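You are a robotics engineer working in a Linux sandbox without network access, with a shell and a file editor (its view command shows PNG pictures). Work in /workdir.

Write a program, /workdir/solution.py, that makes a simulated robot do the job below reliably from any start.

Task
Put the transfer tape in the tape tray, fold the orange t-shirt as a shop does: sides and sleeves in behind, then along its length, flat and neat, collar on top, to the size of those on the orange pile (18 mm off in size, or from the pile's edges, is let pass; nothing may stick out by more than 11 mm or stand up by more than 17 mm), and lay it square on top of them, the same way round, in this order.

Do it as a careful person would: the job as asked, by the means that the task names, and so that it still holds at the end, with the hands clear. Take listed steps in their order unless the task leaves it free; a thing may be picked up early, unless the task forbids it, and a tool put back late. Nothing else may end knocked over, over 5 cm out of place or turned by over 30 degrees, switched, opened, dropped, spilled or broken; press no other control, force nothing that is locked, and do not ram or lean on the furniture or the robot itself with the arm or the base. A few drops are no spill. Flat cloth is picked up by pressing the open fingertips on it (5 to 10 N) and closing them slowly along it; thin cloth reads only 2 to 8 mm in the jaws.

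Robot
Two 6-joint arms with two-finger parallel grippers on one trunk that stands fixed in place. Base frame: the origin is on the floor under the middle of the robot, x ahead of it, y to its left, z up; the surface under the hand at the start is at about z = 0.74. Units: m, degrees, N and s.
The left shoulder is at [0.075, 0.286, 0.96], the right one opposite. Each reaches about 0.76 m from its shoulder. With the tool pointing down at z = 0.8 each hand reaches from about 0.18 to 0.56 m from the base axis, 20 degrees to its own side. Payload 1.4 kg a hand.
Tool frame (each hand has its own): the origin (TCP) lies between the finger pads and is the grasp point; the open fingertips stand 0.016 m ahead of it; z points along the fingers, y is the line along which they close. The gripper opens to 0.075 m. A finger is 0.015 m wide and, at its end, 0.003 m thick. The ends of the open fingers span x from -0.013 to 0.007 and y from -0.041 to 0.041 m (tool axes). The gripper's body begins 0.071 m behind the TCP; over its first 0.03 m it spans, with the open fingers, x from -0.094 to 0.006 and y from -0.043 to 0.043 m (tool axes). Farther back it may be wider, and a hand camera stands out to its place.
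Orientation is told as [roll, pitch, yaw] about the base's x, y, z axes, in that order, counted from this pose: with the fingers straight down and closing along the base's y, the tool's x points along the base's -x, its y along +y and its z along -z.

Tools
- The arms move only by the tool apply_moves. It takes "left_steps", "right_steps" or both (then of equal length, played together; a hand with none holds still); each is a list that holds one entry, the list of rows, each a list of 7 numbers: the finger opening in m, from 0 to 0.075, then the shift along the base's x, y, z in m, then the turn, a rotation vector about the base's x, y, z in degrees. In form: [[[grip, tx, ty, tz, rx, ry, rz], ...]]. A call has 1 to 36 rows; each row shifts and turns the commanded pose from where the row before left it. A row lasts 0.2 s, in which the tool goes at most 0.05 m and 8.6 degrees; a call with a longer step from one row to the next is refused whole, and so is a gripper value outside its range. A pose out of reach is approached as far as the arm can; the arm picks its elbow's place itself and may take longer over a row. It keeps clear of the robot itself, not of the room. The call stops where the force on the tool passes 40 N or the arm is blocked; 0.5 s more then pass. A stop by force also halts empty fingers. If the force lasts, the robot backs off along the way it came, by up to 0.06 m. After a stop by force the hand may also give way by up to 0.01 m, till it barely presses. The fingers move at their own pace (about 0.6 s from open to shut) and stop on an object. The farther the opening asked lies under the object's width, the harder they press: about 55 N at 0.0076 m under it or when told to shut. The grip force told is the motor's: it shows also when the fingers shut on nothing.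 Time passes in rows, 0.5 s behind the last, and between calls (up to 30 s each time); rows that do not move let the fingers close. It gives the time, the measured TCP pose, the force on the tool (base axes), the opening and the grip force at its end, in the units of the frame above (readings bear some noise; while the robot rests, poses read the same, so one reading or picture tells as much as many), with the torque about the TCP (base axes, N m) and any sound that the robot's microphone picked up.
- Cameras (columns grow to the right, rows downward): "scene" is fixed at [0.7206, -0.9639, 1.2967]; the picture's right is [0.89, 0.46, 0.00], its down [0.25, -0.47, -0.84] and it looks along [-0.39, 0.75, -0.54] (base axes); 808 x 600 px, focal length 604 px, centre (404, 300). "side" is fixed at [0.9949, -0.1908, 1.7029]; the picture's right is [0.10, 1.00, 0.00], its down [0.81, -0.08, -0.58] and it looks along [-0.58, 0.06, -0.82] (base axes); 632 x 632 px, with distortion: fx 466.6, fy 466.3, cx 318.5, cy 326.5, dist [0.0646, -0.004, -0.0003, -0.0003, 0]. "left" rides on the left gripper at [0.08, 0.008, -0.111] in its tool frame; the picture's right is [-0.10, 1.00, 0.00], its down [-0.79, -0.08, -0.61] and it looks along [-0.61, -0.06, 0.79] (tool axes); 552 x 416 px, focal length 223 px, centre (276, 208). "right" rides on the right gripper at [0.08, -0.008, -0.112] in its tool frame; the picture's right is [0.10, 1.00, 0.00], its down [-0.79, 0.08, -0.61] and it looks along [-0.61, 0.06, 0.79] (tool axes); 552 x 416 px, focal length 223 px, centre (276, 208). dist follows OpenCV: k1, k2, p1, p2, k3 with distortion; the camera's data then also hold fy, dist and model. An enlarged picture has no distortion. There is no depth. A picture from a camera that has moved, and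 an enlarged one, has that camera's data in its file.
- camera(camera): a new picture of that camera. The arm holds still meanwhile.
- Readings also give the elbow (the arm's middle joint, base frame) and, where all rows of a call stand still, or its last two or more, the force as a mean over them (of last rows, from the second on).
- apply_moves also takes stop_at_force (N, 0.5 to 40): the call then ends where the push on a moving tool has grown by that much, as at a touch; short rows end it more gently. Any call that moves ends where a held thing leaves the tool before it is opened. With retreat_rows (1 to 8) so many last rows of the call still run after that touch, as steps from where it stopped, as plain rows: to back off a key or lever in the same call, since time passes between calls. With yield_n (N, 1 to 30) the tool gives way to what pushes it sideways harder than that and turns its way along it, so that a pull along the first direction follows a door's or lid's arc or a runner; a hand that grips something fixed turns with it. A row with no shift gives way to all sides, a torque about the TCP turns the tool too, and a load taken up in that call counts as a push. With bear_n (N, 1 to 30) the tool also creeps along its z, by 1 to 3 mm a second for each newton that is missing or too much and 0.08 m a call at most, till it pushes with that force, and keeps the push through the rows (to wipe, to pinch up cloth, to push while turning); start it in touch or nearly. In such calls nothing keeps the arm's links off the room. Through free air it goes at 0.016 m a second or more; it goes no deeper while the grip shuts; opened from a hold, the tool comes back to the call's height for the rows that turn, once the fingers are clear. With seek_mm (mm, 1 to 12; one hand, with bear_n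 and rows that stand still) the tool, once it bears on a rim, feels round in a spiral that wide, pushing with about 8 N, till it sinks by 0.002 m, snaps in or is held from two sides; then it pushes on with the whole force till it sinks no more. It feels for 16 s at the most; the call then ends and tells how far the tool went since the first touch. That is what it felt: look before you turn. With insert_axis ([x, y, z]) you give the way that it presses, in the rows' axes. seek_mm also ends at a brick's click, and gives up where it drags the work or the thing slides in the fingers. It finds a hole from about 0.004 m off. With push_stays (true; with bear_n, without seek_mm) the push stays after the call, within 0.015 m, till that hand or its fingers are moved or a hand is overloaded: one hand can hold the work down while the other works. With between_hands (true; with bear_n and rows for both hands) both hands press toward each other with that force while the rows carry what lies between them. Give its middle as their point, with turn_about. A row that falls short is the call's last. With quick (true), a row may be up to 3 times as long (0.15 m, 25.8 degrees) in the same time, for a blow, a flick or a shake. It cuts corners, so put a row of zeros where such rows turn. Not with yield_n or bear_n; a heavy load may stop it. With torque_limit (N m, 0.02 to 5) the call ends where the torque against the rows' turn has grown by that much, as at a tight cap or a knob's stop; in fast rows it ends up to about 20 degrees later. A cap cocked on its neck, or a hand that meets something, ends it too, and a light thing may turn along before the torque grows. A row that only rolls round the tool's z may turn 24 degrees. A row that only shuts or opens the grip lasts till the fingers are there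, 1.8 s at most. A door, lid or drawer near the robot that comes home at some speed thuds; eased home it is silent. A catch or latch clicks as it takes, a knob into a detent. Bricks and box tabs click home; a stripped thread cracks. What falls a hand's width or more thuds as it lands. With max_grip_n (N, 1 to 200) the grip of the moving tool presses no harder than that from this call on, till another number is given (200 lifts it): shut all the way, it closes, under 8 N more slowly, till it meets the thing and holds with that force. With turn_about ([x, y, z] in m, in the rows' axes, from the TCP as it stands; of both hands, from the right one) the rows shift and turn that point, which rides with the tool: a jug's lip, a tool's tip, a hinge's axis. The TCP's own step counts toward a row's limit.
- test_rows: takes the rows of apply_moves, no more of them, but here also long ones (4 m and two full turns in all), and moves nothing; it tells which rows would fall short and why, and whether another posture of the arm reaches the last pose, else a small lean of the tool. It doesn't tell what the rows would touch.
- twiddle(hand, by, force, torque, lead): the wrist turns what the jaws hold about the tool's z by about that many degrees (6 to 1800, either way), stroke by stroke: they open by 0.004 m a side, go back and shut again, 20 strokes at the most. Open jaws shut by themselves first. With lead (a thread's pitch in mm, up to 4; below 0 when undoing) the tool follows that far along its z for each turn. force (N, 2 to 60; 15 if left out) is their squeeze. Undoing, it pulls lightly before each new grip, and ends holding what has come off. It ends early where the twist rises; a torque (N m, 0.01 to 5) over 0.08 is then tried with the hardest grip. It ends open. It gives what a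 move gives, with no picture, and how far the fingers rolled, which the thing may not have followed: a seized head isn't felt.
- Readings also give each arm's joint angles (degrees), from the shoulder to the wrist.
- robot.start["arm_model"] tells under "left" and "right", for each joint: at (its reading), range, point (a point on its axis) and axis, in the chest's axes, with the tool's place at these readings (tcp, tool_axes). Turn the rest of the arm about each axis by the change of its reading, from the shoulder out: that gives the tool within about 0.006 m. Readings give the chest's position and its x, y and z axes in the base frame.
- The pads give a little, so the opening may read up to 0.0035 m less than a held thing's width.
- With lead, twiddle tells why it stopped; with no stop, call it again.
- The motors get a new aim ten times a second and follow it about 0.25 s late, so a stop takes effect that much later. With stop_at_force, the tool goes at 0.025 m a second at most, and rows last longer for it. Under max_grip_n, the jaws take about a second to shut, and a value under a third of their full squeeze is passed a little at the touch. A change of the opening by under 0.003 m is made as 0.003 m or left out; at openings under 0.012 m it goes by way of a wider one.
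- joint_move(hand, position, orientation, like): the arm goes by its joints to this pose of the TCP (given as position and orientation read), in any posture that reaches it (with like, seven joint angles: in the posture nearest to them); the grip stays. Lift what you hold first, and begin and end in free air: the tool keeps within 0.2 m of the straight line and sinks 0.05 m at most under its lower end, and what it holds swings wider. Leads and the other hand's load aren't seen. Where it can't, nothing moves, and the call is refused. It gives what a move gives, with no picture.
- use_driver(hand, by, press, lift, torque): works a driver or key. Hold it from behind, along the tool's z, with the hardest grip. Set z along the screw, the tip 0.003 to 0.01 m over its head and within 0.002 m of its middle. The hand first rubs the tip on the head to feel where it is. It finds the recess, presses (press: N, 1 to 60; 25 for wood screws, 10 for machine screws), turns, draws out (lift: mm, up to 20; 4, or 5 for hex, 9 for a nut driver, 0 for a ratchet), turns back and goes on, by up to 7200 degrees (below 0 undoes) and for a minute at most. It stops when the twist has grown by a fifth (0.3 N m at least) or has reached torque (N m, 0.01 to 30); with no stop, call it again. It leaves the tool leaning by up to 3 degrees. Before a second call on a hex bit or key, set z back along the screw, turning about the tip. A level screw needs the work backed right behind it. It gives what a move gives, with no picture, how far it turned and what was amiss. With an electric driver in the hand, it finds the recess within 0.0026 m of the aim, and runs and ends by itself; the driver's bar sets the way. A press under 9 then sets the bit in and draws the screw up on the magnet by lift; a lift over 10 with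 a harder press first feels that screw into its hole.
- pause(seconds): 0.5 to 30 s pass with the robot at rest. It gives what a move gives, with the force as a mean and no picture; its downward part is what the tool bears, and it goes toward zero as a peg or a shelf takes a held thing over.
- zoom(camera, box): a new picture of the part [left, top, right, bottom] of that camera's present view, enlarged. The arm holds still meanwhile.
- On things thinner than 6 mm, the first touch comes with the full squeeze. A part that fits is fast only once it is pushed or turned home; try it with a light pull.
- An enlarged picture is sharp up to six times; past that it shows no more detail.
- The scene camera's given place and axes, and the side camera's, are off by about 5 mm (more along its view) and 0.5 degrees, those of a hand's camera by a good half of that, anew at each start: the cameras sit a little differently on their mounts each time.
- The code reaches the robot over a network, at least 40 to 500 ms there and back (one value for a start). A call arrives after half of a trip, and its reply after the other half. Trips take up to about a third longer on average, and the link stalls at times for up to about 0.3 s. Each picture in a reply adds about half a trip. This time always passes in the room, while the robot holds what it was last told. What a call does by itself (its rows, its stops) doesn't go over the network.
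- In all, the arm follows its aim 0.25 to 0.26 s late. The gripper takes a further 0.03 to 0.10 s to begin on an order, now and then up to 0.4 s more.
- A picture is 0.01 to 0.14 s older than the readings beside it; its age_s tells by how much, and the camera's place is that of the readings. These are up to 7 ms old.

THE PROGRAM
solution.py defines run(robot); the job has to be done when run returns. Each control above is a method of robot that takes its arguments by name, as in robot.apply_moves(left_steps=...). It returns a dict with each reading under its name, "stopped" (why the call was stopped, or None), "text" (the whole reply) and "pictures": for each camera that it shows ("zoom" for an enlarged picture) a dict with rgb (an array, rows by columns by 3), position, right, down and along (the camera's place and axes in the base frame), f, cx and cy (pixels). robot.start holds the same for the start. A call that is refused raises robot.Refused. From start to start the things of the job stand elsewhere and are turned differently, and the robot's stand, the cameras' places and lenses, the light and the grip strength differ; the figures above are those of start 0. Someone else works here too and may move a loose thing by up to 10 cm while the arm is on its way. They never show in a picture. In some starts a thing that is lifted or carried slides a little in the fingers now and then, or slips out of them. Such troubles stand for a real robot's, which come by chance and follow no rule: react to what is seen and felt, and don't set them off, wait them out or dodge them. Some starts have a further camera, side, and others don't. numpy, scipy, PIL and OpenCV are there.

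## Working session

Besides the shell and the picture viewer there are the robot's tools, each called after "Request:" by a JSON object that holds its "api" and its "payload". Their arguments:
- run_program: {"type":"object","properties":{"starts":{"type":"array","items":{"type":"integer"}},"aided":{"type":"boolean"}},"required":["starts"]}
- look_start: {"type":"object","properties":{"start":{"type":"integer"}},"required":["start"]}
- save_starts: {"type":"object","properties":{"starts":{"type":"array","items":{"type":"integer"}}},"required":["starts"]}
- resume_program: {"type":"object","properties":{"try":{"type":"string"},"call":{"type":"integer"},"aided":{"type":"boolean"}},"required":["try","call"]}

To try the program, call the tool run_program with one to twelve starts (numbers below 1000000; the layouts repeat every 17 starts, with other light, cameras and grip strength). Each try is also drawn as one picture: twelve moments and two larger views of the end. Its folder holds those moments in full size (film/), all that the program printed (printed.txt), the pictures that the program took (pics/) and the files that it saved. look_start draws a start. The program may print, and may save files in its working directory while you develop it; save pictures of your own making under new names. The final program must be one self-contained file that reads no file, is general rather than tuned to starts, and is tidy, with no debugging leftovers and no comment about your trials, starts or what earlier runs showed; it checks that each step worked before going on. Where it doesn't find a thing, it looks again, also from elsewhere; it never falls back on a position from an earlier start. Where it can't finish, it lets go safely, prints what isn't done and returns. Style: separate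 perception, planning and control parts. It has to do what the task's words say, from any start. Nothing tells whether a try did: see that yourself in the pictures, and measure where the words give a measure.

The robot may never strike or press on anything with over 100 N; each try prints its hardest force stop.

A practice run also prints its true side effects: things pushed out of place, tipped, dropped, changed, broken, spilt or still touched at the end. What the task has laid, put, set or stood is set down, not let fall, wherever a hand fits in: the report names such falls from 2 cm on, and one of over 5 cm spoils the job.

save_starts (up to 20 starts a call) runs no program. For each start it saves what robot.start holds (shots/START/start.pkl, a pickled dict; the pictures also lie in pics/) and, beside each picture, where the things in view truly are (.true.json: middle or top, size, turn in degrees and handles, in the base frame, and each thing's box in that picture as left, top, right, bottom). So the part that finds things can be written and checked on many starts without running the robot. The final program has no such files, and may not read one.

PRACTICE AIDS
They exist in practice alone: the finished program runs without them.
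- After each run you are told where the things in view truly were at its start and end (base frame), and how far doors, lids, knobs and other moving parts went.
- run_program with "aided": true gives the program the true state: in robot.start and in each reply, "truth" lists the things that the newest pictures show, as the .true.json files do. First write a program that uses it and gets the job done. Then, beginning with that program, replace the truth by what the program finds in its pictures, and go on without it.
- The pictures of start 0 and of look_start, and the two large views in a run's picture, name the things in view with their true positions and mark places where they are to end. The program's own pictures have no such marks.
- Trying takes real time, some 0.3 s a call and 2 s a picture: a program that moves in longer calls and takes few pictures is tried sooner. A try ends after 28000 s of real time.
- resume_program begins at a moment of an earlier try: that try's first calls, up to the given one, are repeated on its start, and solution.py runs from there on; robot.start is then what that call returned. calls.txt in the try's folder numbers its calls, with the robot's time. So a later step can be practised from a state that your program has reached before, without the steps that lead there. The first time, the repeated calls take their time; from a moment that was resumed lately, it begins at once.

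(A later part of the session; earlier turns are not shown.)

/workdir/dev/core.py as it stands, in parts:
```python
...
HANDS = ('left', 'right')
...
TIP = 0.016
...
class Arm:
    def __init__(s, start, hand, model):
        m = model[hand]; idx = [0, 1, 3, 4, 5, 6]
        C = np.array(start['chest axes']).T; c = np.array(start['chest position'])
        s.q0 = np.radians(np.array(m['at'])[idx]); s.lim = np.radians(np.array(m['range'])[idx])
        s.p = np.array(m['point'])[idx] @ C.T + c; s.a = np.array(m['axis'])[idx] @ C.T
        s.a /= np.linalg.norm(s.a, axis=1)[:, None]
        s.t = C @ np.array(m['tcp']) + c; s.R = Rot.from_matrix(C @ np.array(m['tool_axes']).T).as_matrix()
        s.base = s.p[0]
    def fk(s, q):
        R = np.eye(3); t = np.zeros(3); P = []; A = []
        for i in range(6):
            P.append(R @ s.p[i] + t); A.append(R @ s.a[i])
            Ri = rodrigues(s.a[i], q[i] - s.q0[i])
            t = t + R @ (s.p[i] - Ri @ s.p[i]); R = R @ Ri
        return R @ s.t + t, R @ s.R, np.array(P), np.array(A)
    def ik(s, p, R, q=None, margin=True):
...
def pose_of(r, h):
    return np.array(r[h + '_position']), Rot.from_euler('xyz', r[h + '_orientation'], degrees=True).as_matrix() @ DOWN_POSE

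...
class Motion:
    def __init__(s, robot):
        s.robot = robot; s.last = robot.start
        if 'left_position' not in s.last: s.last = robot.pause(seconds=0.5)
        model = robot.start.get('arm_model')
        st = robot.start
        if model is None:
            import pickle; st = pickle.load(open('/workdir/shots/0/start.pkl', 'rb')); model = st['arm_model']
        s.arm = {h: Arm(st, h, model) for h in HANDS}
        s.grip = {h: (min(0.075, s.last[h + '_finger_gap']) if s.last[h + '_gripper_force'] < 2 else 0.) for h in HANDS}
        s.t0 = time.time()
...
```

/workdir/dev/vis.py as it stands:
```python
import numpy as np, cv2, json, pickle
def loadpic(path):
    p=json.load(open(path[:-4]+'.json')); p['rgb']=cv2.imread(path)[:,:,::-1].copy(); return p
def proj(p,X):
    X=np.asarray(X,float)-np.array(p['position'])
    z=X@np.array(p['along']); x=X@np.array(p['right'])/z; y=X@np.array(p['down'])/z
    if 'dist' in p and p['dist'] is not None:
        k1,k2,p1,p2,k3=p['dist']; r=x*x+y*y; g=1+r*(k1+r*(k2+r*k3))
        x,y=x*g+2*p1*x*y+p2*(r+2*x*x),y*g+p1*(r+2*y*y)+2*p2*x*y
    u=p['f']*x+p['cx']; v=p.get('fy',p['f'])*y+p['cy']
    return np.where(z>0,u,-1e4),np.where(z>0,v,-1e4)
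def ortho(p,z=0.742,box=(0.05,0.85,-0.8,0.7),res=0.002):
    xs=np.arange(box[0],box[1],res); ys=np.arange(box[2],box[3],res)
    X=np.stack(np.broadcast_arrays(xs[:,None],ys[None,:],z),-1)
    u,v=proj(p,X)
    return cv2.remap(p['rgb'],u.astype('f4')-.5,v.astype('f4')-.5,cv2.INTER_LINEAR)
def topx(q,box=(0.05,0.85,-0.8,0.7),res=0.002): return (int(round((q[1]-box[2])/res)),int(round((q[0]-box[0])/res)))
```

View /workdir/tmp/m.png

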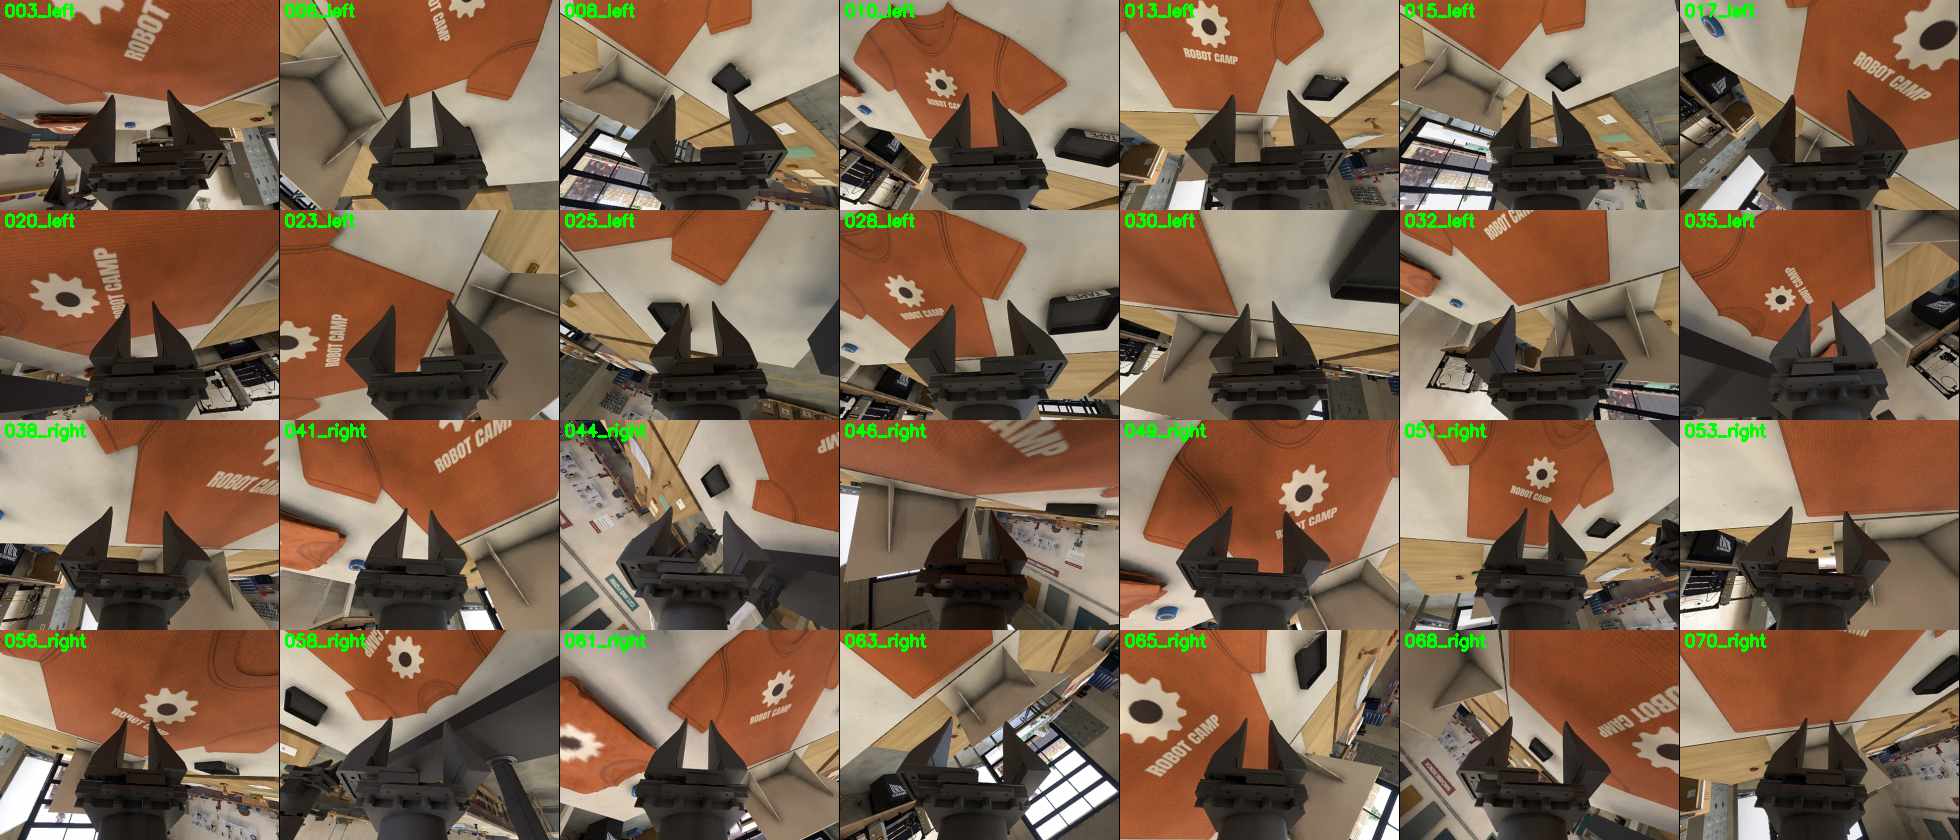

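```bash
cd /workdir; cat > dev/tmpl.py <<'EOF'
import sys; sys.path.insert(0,'dev')
from vis import *
import json
def frame(t):
    c=np.array(t['own_corners'])[:,:2]; n=np.array(t['neck'])[:2]
    u=c[:2].mean(0)-n; u/=np.linalg.norm(u); return n,u,np.array([-u[1],u[0]])
if __name__=='__main__':
    ims=[]
    for s in (15,50):
        p=loadpic(f'shots/{s}/pics/000_scene.png'); t=[t for t in json.load(open(f'shots/{s}/pics/000_scene.true.json'))['things'] if t['name']=='orange t-shirt'][0]
        n,u,v=frame(t); print(((np.array(t['own_corners'])[:,:2]-n)@np.c_[u,v]).round(4))
        a,b=np.meshgrid(np.arange(-0.06,0.54,0.0006),np.arange(-0.3,0.3,0.0006),indexing='ij')
        X=np.concatenate([n+a[...,None]*u+b[...,None]*v,0*a[...,None]+0.742],-1)
        x,y=proj(p,X); im=cv2.remap(p['rgb'],x.astype('f4')-.5,y.astype('f4')-.5,cv2.INTER_CUBIC)[:,:,::-1].copy()
        for k in range(0,1000,100): cv2.line(im,(k,0),(k,999),(255,255,0),1); cv2.line(im,(0,k),(999,k),(255,255,0),1)
        ims.append(im)
    cv2.imwrite('tmp/m.png',np.hstack(ims))
EOF
python3 dev/tmpl.py
```

```text
[[ 0.4837 -0.1824]
 [ 0.4843  0.1824]
 [ 0.0976  0.2748]
 [ 0.0978 -0.2743]]
[[ 0.4837 -0.1825]
 [ 0.4833  0.1825]
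 [ 0.0974  0.2749]
 [ 0.0976 -0.2741]]
```

View /workdir/tmp/m.png

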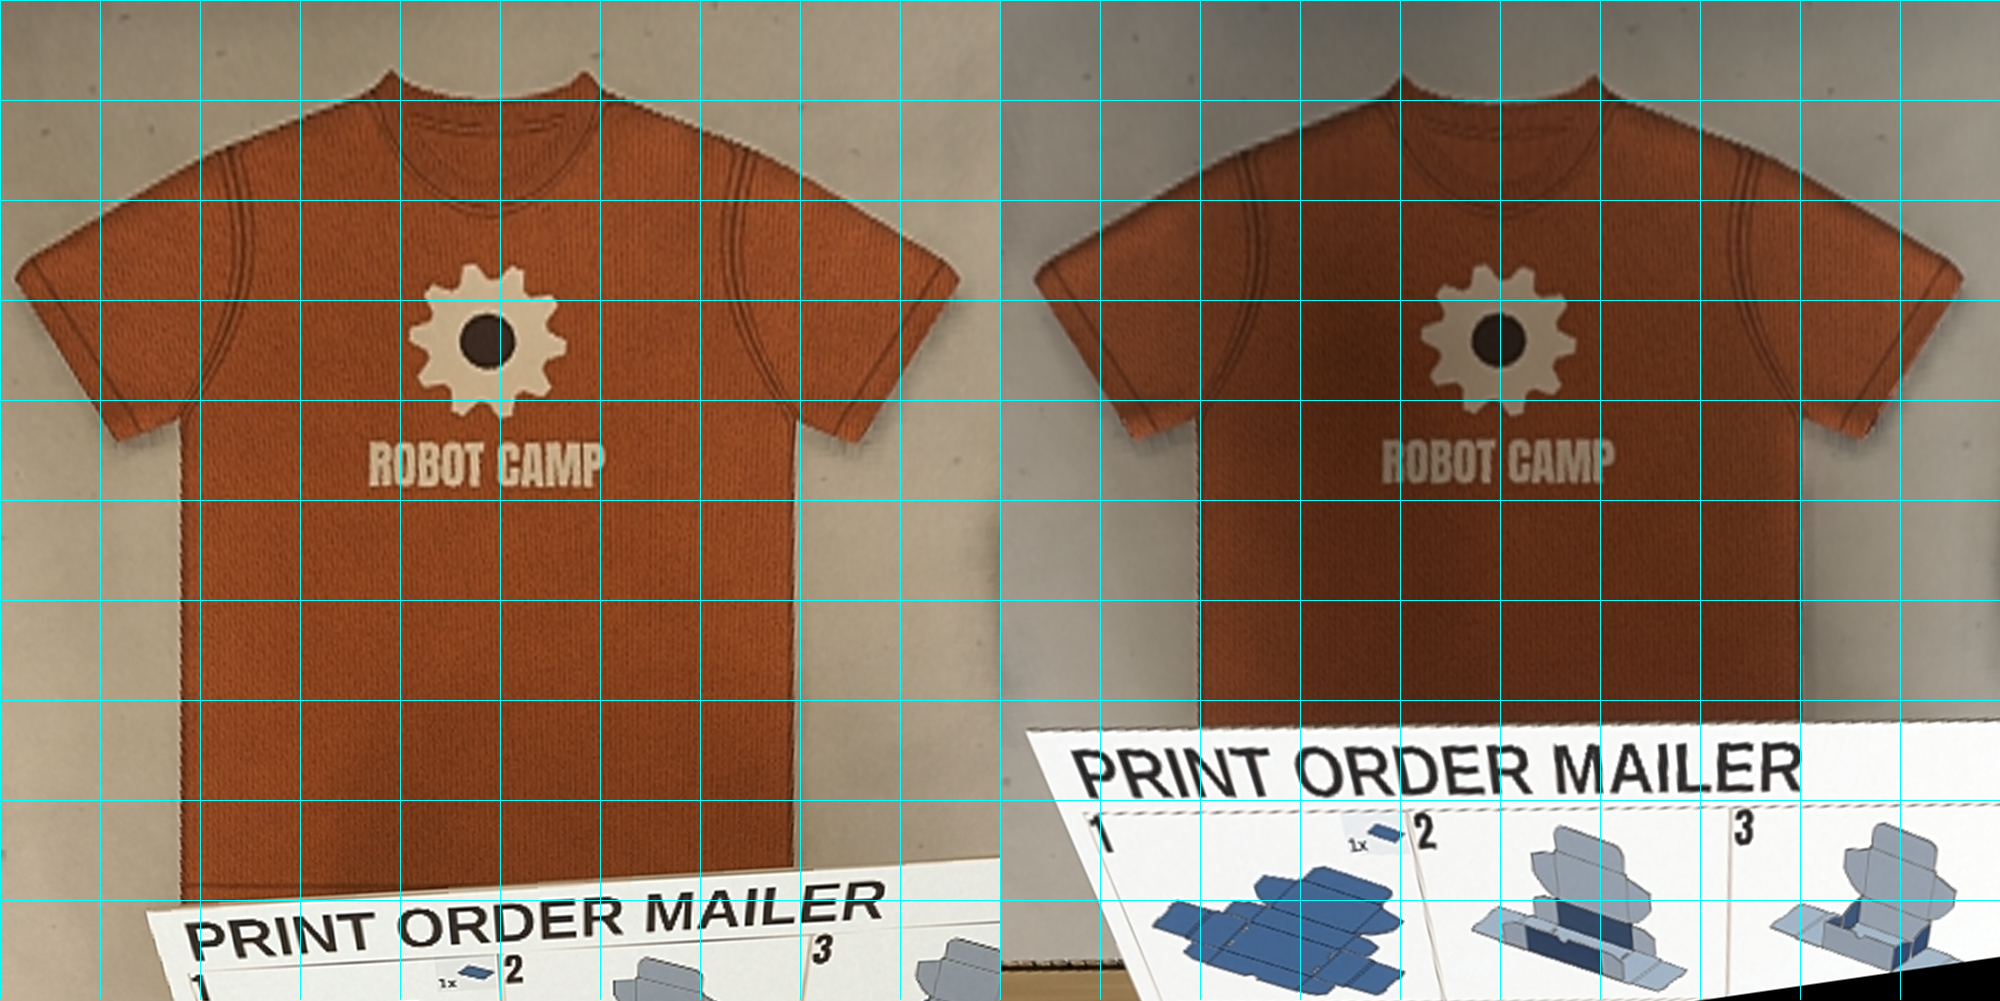

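```bash
cd /workdir; cat > dev/cal1.py <<'EOF'
import sys; sys.path.insert(0,'dev')
import pickle, numpy as np, cv2
from core import *
from tmpl import frame
from scipy.optimize import least_squares
HALF=np.array([[0,0],[-0.002,0.025],[-0.008,0.045],[-0.017,0.058],[-0.004,0.072],[0.029,0.157],[0.094,0.273],[0.106,0.282],[0.204,0.221],[0.191,0.184],[0.484,0.1825]])
def poly(H=HALF): return np.vstack([H,H[:0:-1]*[1,-1]])
def sdist(P,V):
    A=V; B=np.roll(V,-1,0); D=B-A; W=P[:,None]-A
    t=np.clip((W*D).sum(-1)/(D*D).sum(-1),0,1); E=W-t[...,None]*D; d=np.linalg.norm(E,axis=-1); k=d.argmin(1); i=np.arange(len(P))
    N=np.c_[D[:,1],-D[:,0]]; N/=np.linalg.norm(N,axis=1)[:,None]
    return d[i,k]*np.sign((E[i,k]*N[k]).sum(-1)), N[k]
def edges(rgb):
    f=cv2.GaussianBlur(rgb.astype('f4'),(0,0),0.7); o=(f[...,0]-f[...,1])/(f[...,0]+f[...,1]+8); br=f.sum(-1)/3
    mask=((o>0.2)&(br>35)).astype('u1')
    mask=cv2.morphologyEx(mask,cv2.MORPH_OPEN,np.ones((3,3)))
    tab=((o<0.1)&(br>85)&((f[...,1]-f[...,2])/(f[...,1]+f[...,2]+8)<0.17)).astype('u1'); near=cv2.dilate(tab,np.ones((5,5)))
    cs,_=cv2.findContours(mask,cv2.RETR_EXTERNAL,cv2.CHAIN_APPROX_NONE)
    P=np.vstack([c[:,0] for c in cs if len(c)>60] or [np.zeros((0,2),int)])
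    k=(near[P[:,1],P[:,0]]>0)&(P[:,0]>2)&(P[:,1]>2)&(P[:,0]<549)&(P[:,1]<413)
    return P[k][::4]+0.5
MOUNT={}
def mount(st,h):
    p,R=pose_of(st,h); c=st['pictures'][h]; C=np.c_[c['right'],c['down'],c['along']]
    return R.T@(c['position']-p), Rot.from_matrix(R.T@C).as_matrix()
def load(s,run='021'):
    st,out=pickle.load(open(f'runs/{run}_start{s}/cal.pkl','rb')); data={h:[] for h in HANDS}
    t=[t for t in st['truth'] if t['name']=='orange t-shirt'][0]
    for h,r in out:
        c=r['pictures'][h]; mp,mR=mount(st,h); C=Rot.from_matrix(np.c_[c['right'],c['down'],c['along']]).as_matrix()
        R=C@mR.T; p=c['position']-R@mp; arm=Arm(st,h,st['arm_model']); q=arm.ik(p,R,margin=False)
        if q is None: print('no ik'); continue
        P=edges(c['rgb']); rays=np.c_[(P-[c['cx'],c['cy']])/c['f'],np.ones(len(P))]
        data[h].append(dict(q=q,p=p,R=R,rays=rays,rgb=c['rgb'],arm=arm,mp=mp,mR=mR,f=c['f']))
    return data,frame(t)
def resid(d,pos,C,fr,V):
    n,u,v=fr; D=d['rays']@C.T; D[:,2]=np.minimum(D[:,2],-0.05); s=(0.7425-pos[2])/D[:,2]; X=pos+s[:,None]*D
    e,N=sdist((X[:,:2]-n)@np.c_[u,v],V); N=N@np.c_[u,v].T
    G=np.c_[N,-(N*D[:,:2]).sum(1)/D[:,2]]@C
    return e/(s*np.linalg.norm(G[:,:2],axis=1))*d['f'],e
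def cam(d,x,model):
    arm=d['arm']; t0,R0,P,A=arm.fk(d['q']); dq=np.radians(x[:6]).copy()
    if model>=1:
        tq=np.cross(A,0)[:,2] if 0 else np.einsum('ij,ij->i',A,np.cross(t0-0.1*R0[:,2]-P,[0,0,-1.]))
        dq+=np.radians(x[12:18])*tq/0.3
    t1,R1,_,_=arm.fk(d['q']+dq); p=d['p']+t1-t0; R=R1@R0.T@d['R']
    return p+R@(d['mp']+x[6:9]/1000), R@Rot.from_rotvec(x[9:12],degrees=True).as_matrix()@d['mR'], p+TIP*R[:,2]-d['p']-TIP*d['R'][:,2], R
if __name__=='__main__':
  np.set_printoptions(linewidth=200,suppress=True,precision=1)
  for s in map(int,sys.argv[1:]):
    data,fr=load(s); V=poly()
    for h in HANDS:
      for model in (0,1):
        pri=np.r_[[3]*6,[3]*3,[0.4]*3,[1]*6]; x=np.zeros(18) if model==0 else x
        for thr in ((0.06,0.03,0.012,0.008) if model==0 else (0.008,0.008)):
            ds=[]
            for d in data[h]:
                r,e=resid(d,*cam(d,x,model)[:2],fr,V); ds.append({**d,'rays':d['rays'][np.abs(e)<thr]})
            f=lambda x: np.r_[np.concatenate([resid(d,*cam(d,x,model)[:2],fr,V)[0] for d in ds])/3,x/pri]
            x=least_squares(f,x,loss='soft_l1',f_scale=thr*60,max_nfev=12).x
        print(s,h,model,x,'| px',np.array([np.sqrt(np.mean(resid(d,*cam(d,x,model)[:2],fr,V)[0]**2)) if len(d['rays']) else 0 for d in ds]))
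      print('    n',[len(d['rays']) for d in ds],'tip err',np.mean([cam(d,x,1)[2] for d in ds],0)*1000,np.std([cam(d,x,1)[2] for d in ds],0)*1000,'ang',np.array([Rot.from_matrix(cam(d,x,1)[3]@d['R'].T).magnitude()*57.3 for d in ds]))
EOF
time python3 dev/cal1.py 0 3 7 2>&1 | cut -c1-260
```

```text
0 left 0 [ 0.1 -2.   3.5 -4.3 -0.1  0.5  3.8 -1.6 -4.6 -0.2 -0.9  0.   0.   0.   0.   0.   0.   0. ] | px [1.8 1.3 1.5 1.4 1.6 1.1 1.7 1.5 1.2 0.7 0.7 3.7 1.4 1.5]
0 left 1 [ 0.2 -4.9  4.6 -4.6  0.1  0.6  2.  -1.6 -1.7 -0.3 -0.6  0.  -0.   1.4 -0.1 -0.6  0.3 -0.1] | px [0.7 1.4 1.8 1.1 0.8 0.8 1.6 1.2 0.9 1.  0.5 1.2 1.4 1.5]
    n [91, 66, 127, 109, 78, 68, 68, 97, 113, 68, 91, 69, 112, 77] tip err [-2.1 -1.   7.8] [2.2 1.4 2.1] ang [3.3 2.8 3.2 3.1 3.2 2.7 2.8 3.3 2.9 3.1 3.  3.1 3.2 2.8]
0 right 0 [-0.1  0.2  0.  -0.6 -0.1 -0.1  2.5 -3.9  0.9  0.2 -1.   0.   0.   0.   0.   0.   0.   0. ] | px [1.  0.4 2.  1.7 1.4 1.4 0.8 1.6 1.  1.3 1.8 1.3 1.3 0.9]
0 right 1 [-0.1 -1.3  1.4 -0.7 -0.2 -0.2  1.9 -3.5  2.6  0.2 -0.7  0.2  0.   0.6 -1.2  1.4  1.3  0.1] | px [1.2 0.4 1.7 1.6 1.  1.6 0.7 1.7 0.8 1.4 1.7 1.2 1.2 0.9]
    n [91, 22, 100, 133, 78, 95, 134, 117, 119, 83, 158, 144, 147, 137] tip err [ 1.  -0.3  1. ] [0.3 0.5 0.5] ang [0.8 0.5 0.4 0.9 0.5 0.5 0.8 0.6 0.5 0.4 0.8 0.7 1.  0.7]
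3 left 0 [ 0. -0.  0. -0. -0.  0.  0.  0.  0. -0.  0. -0.  0.  0.  0.  0.  0.  0.] | px [2.2 3.3 2.6 3.4 3.9 4.3 6.1 0.7 1.9 3.1 4.3 1.4 5.9 5. ]
3 left 1 [ 0. -0.  0. -0. -0.  0.  0.  0.  0. -0.  0. -0.  0. -0. -0.  0.  0.  0.] | px [2.2 3.3 2.6 3.4 3.9 4.3 6.1 0.7 1.9 3.1 4.3 1.4 5.9 5. ]
    n [14, 64, 17, 107, 30, 11, 37, 11, 106, 48, 104, 76, 50, 38] tip err [-0. -0. -0.] [0. 0. 0.] ang [0. 0. 0. 0. 0. 0. 0. 0. 0. 0. 0. 0. 0. 0.]
3 right 0 [ 0.2 -0.2  0.9 -2.1  0.7  1.5  5.9  0.7 -7.1  0.2 -1.  -0.   0.   0.   0.   0.   0.   0. ] | px [1.5 1.5 1.2 1.1 2.6 1.3 1.2 1.9 1.5 1.  1.5 2.6 2.4 0.9]
3 right 1 [ 0.1 -4.   2.3 -2.8  0.6  1.7  4.2  3.2  0.3  0.6 -0.5 -0.   0.   1.3  0.7  0.4  2.3  5.4] | px [1.4 1.2 1.  1.2 2.  1.1 0.6 1.4 1.4 1.1 0.9 1.8 1.4 1.5]
    n [132, 145, 91, 45, 125, 155, 114, 95, 126, 107, 79, 61, 83, 131] tip err [ 0.3 -1.1  4.9] [1.7 1.  1.8] ang [3.  2.9 2.4 2.6 3.  2.8 2.6 3.4 2.6 3.2 2.2 1.9 2.5 2.2]
7 left 0 [-0.1  0.1  0.4 -0.7 -0.2  0.5  1.9  1.1 -2.2  0.  -0.4 -0.1  0.   0.   0.   0.   0.   0. ] | px [0.9 1.3 2.3 1.  0.9 1.2 0.8 1.2 0.9 3.2 0.9 1.2 1.6 3.3]
7 left 1 [-0.3 -3.9  2.4 -0.8 -0.3  0.6  0.1  1.4  4.4  0.1  0.4 -0.   0.   1.6 -0.9  1.8  3.6 -0.5] | px [1.  1.3 0.8 1.1 0.9 1.2 1.3 1.  1.3 1.1 0.8 1.  1.9 1.9]
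    n [161, 176, 77, 135, 88, 62, 37, 177, 129, 111, 147, 166, 138, 56] tip err [-2.1  2.7  4.4] [1.4 1.1 1.3] ang [2.  1.1 0.8 1.  0.9 1.  0.7 1.2 1.9 0.9 1.8 1.5 1.2 0.9]
7 right 0 [ 0.6  0.8 -1.6  2.4  1.9 -0.5  2.5 -2.3  0.8  0.3 -0.3 -0.1  0.   0.   0.   0.   0.   0. ] | px [1.1 1.6 1.6 1.9 1.7 3.4 0.7 0.4 1.4 3.8 2.  1.1 1.4 1.6]
7 right 1 [ 0.5  1.4 -2.2  1.8  1.9 -0.7  2.8 -1.6  0.2  0.2 -0.4  0.   0.  -0.6  1.5 -0.1 -0.2  0.9] | px [1.2 1.3 1.5 1.3 1.8 2.3 0.7 1.1 1.1 3.2 2.3 1.  1.5 1.8]
    n [130, 132, 71, 101, 138, 112, 101, 77, 130, 133, 100, 149, 192, 131] tip err [-2.5 -3.2 -0.9] [1.7 0.7 2.3] ang [2.6 2.5 2.4 2.6 2.7 2.6 2.4 2.8 2.7 2.7 2.6 2.5 2.6 2.6]
real	0m29.752s
user	0m52.396s
sys	0m0.196s
```

```bash
cd /workdir; ls; ls dev; ls runs | tail -40; wc -l dev/*.py; cat dev/build.sh; cat dev/core.py
```

```text
__pycache__
dev
pics
runs
shots
solution.py
start0
tmp
build.sh
cal1.py
core.py
e1.py
e10.py
e11.py
e12.py
e13.py
e14.py
e15.py
e16.py
e17.py
e2.py
e3.py
e4.py
e5.py
e6.py
e7.py
e7b.py
e8.py
e9.py
kin.py
lib1.py
lib2.py
lib3.py
lib4.py
lib5.py
mont.py
ortho_m.py
plan.py
sig.py
sigs.py
tmpl.py
vis.py
004_start3
004_start7
006_start16
006_start24
006_start33
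006_start41
006_start50
006_start7
007_start41
008_start41
009_start41
010_start41
011_start41
012_start41
013_start41
014_start41
015_start41
016_start41
017_start0
017_start12
017_start14
017_start16
017_start3
017_start7
018_start0
018_start12
018_start14
018_start24
018_start3
018_start41
018_start58
018_start7
019_start24
020_start41
021_start0
021_start12
021_start14
021_start16
021_start3
021_start7
   62 dev/cal1.py
  112 dev/core.py
   14 dev/e1.py
   27 dev/e10.py
   27 dev/e11.py
   19 dev/e12.py
   17 dev/e13.py
   15 dev/e14.py
    9 dev/e15.py
   11 dev/e16.py
   17 dev/e17.py
   33 dev/e2.py
   18 dev/e3.py
   27 dev/e4.py
    9 dev/e5.py
   23 dev/e6.py
   21 dev/e7.py
   18 dev/e7b.py
   19 dev/e8.py
   26 dev/e9.py
   33 dev/kin.py
   77 dev/lib1.py
  122 dev/lib2.py
   27 dev/lib3.py
   95 dev/lib4.py
  128 dev/lib5.py
   14 dev/mont.py
   10 dev/ortho_m.py
   71 dev/plan.py
    2 dev/sig.py
    1 dev/sigs.py
   17 dev/tmpl.py
   17 dev/vis.py
 1138 total
#!/bin/bash
cd /workdir/dev; cat core.py lib1.py lib2.py lib3.py plan.py lib4.py lib5.py "$@" > ../solution.py; python3 -m py_compile ../solution.py
import numpy as np, time, cv2
from scipy.spatial.transform import Rotation as Rot, Slerp

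HANDS = ('left', 'right')
UP = np.array([0., 0., 1.])
DOWN_POSE = np.diag([-1., 1., -1.])
TIP = 0.016
TABLE = 0.74

def log(*a):
    with open('log.txt', 'a') as f: print(*a, file=f)

def unit(v):
    v = np.asarray(v, float)
    return v / np.linalg.norm(v)

def turn(axis, degrees):
    return Rot.from_rotvec(unit(axis) * np.radians(degrees)).as_matrix()

def rodrigues(a, t):
    K = np.array([[0, -a[2], a[1]], [a[2], 0, -a[0]], [-a[1], a[0], 0]])
    return np.eye(3) + np.sin(t) * K + (1 - np.cos(t)) * K @ K

def tool(yaw=0., pitch=0., roll=0.):
    """yaw about z; pitch>0: fingers point ahead (about closing axis); roll about the heading"""
    return turn(UP, yaw) @ turn([1, 0, 0], roll) @ turn([0, 1, 0], -pitch) @ DOWN_POSE

class Arm:
    def __init__(s, start, hand, model):
        m = model[hand]; idx = [0, 1, 3, 4, 5, 6]
        C = np.array(start['chest axes']).T; c = np.array(start['chest position'])
        s.q0 = np.radians(np.array(m['at'])[idx]); s.lim = np.radians(np.array(m['range'])[idx])
        s.p = np.array(m['point'])[idx] @ C.T + c; s.a = np.array(m['axis'])[idx] @ C.T
        s.a /= np.linalg.norm(s.a, axis=1)[:, None]
        s.t = C @ np.array(m['tcp']) + c; s.R = Rot.from_matrix(C @ np.array(m['tool_axes']).T).as_matrix()
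        s.base = s.p[0]
    def fk(s, q):
        R = np.eye(3); t = np.zeros(3); P = []; A = []
        for i in range(6):
            P.append(R @ s.p[i] + t); A.append(R @ s.a[i])
            Ri = rodrigues(s.a[i], q[i] - s.q0[i])
            t = t + R @ (s.p[i] - Ri @ s.p[i]); R = R @ Ri
        return R @ s.t + t, R @ s.R, np.array(P), np.array(A)
    def ik(s, p, R, q=None, margin=True):
        if q is None:
            d = p - 0.166 * R[:, 2] - 0.044 * R[:, 0] - s.base
            az = np.arctan2(d[1], d[0])
            q = np.radians([0, 35, 90, 50, 90, 0.]); q[0] = az * s.a[0][2]
        lo, hi = s.lim[:, 0].copy(), s.lim[:, 1].copy()
        if margin:
            lo += np.radians([3, 3, 0, 3, 3, 4]); hi -= np.radians([3, 3, 3, 3, 3, 4]); lo[2] = np.radians(34)
        for _ in range(40):
            t, Rc, P, A = s.fk(q)
            e = np.r_[p - t, 0.2 * Rot.from_matrix(R @ Rc.T).as_rotvec()]
            if np.linalg.norm(e) < 3e-4: return q
            J = np.vstack([np.cross(A, t - P).T, 0.2 * A.T])
            dq = np.linalg.solve(J.T @ J + 1e-4 * np.eye(6), J.T @ e)
            q = np.clip(q + dq * min(1, 0.5 / np.abs(dq).max()), lo, hi)
        return None
    def reaches(s, poses):
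        q = None
        for p, R in poses:
            q = s.ik(p, R, q)
            if q is None: return False
        return True

def pose_of(r, h):
    return np.array(r[h + '_position']), Rot.from_euler('xyz', r[h + '_orientation'], degrees=True).as_matrix() @ DOWN_POSE

def tcp(tip, R):
    return np.asarray(tip, float) - TIP * R[:, 2], R

class Motion:
    def __init__(s, robot):
        s.robot = robot; s.last = robot.start
        if 'left_position' not in s.last: s.last = robot.pause(seconds=0.5)
        model = robot.start.get('arm_model')
        st = robot.start
        if model is None:
            import pickle; st = pickle.load(open('/workdir/shots/0/start.pkl', 'rb')); model = st['arm_model']
        s.arm = {h: Arm(st, h, model) for h in HANDS}
        s.grip = {h: (min(0.075, s.last[h + '_finger_gap']) if s.last[h + '_gripper_force'] < 2 else 0.) for h in HANDS}
        s.t0 = time.time()
    def pose(s, h): return pose_of(s.last, h)
    def tip(s, h):
        p, R = s.pose(h); return p + TIP * R[:, 2]
    def send(s, rows, **kw):
        n = len(next(iter(rows.values())))
        for i in range(0, n, 36):
            s.last = s.robot.apply_moves(**{h + '_steps': [[[float(x) for x in row] for row in r[i:i + 36]]] for h, r in rows.items()}, **kw)
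            for h, r in rows.items(): s.grip[h] = r[i:i + 36][-1][0]
            extra = [l for l in s.last['text'].split('\n') if not l.startswith(('t:', 'left_', 'right_', 'chest', 'left joints allow', 'right joints allow', 'stops so', 'hardest'))]
            if extra: log('   NOTE', extra)
            if s.last['stopped']:
                log('STOPPED', s.last['stopped']); break
        return s.last
    def go(s, paths, speed=0.15, grip=None, spin=35, origin=None, **kw):
        grip = {**s.grip, **(grip or {})}
        cur = {h: (origin or {}).get(h) or s.pose(h) for h in paths}
        rows = {h: [] for h in paths}
        m = max(len(p) for p in paths.values())
        for k in range(m):
            tg = {h: p[min(k, len(p) - 1)] for h, p in paths.items()}
            d = {h: (tg[h][0] - cur[h][0], Rot.from_matrix(tg[h][1] @ cur[h][1].T).as_rotvec(degrees=True)) for h in paths}
            sp = speed[k] if np.ndim(speed) else speed
            n = max(1, int(np.ceil(max(max(np.linalg.norm(a) / sp, np.linalg.norm(b) / spin) for a, b in d.values()) / 0.2)))
            for h in paths: rows[h] += [[grip[h], *(d[h][0] / n), *(d[h][1] / n)]] * n
            cur = tg
        return s.send(rows, **kw)
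    def say(s, tag, hands=HANDS):
        r = s.last
        log('%-10s t=%.1f rt=%.0f' % (tag, r['t'], time.time() - s.t0), *['| %s tip %s o %s F %s gap %.4f gf %.1f' % (h[0], np.round(s.tip(h), 4).tolist(), r[h + '_orientation'], r[h + '_force'], r[h + '_finger_gap'], r[h + '_gripper_force']) for h in hands])
```

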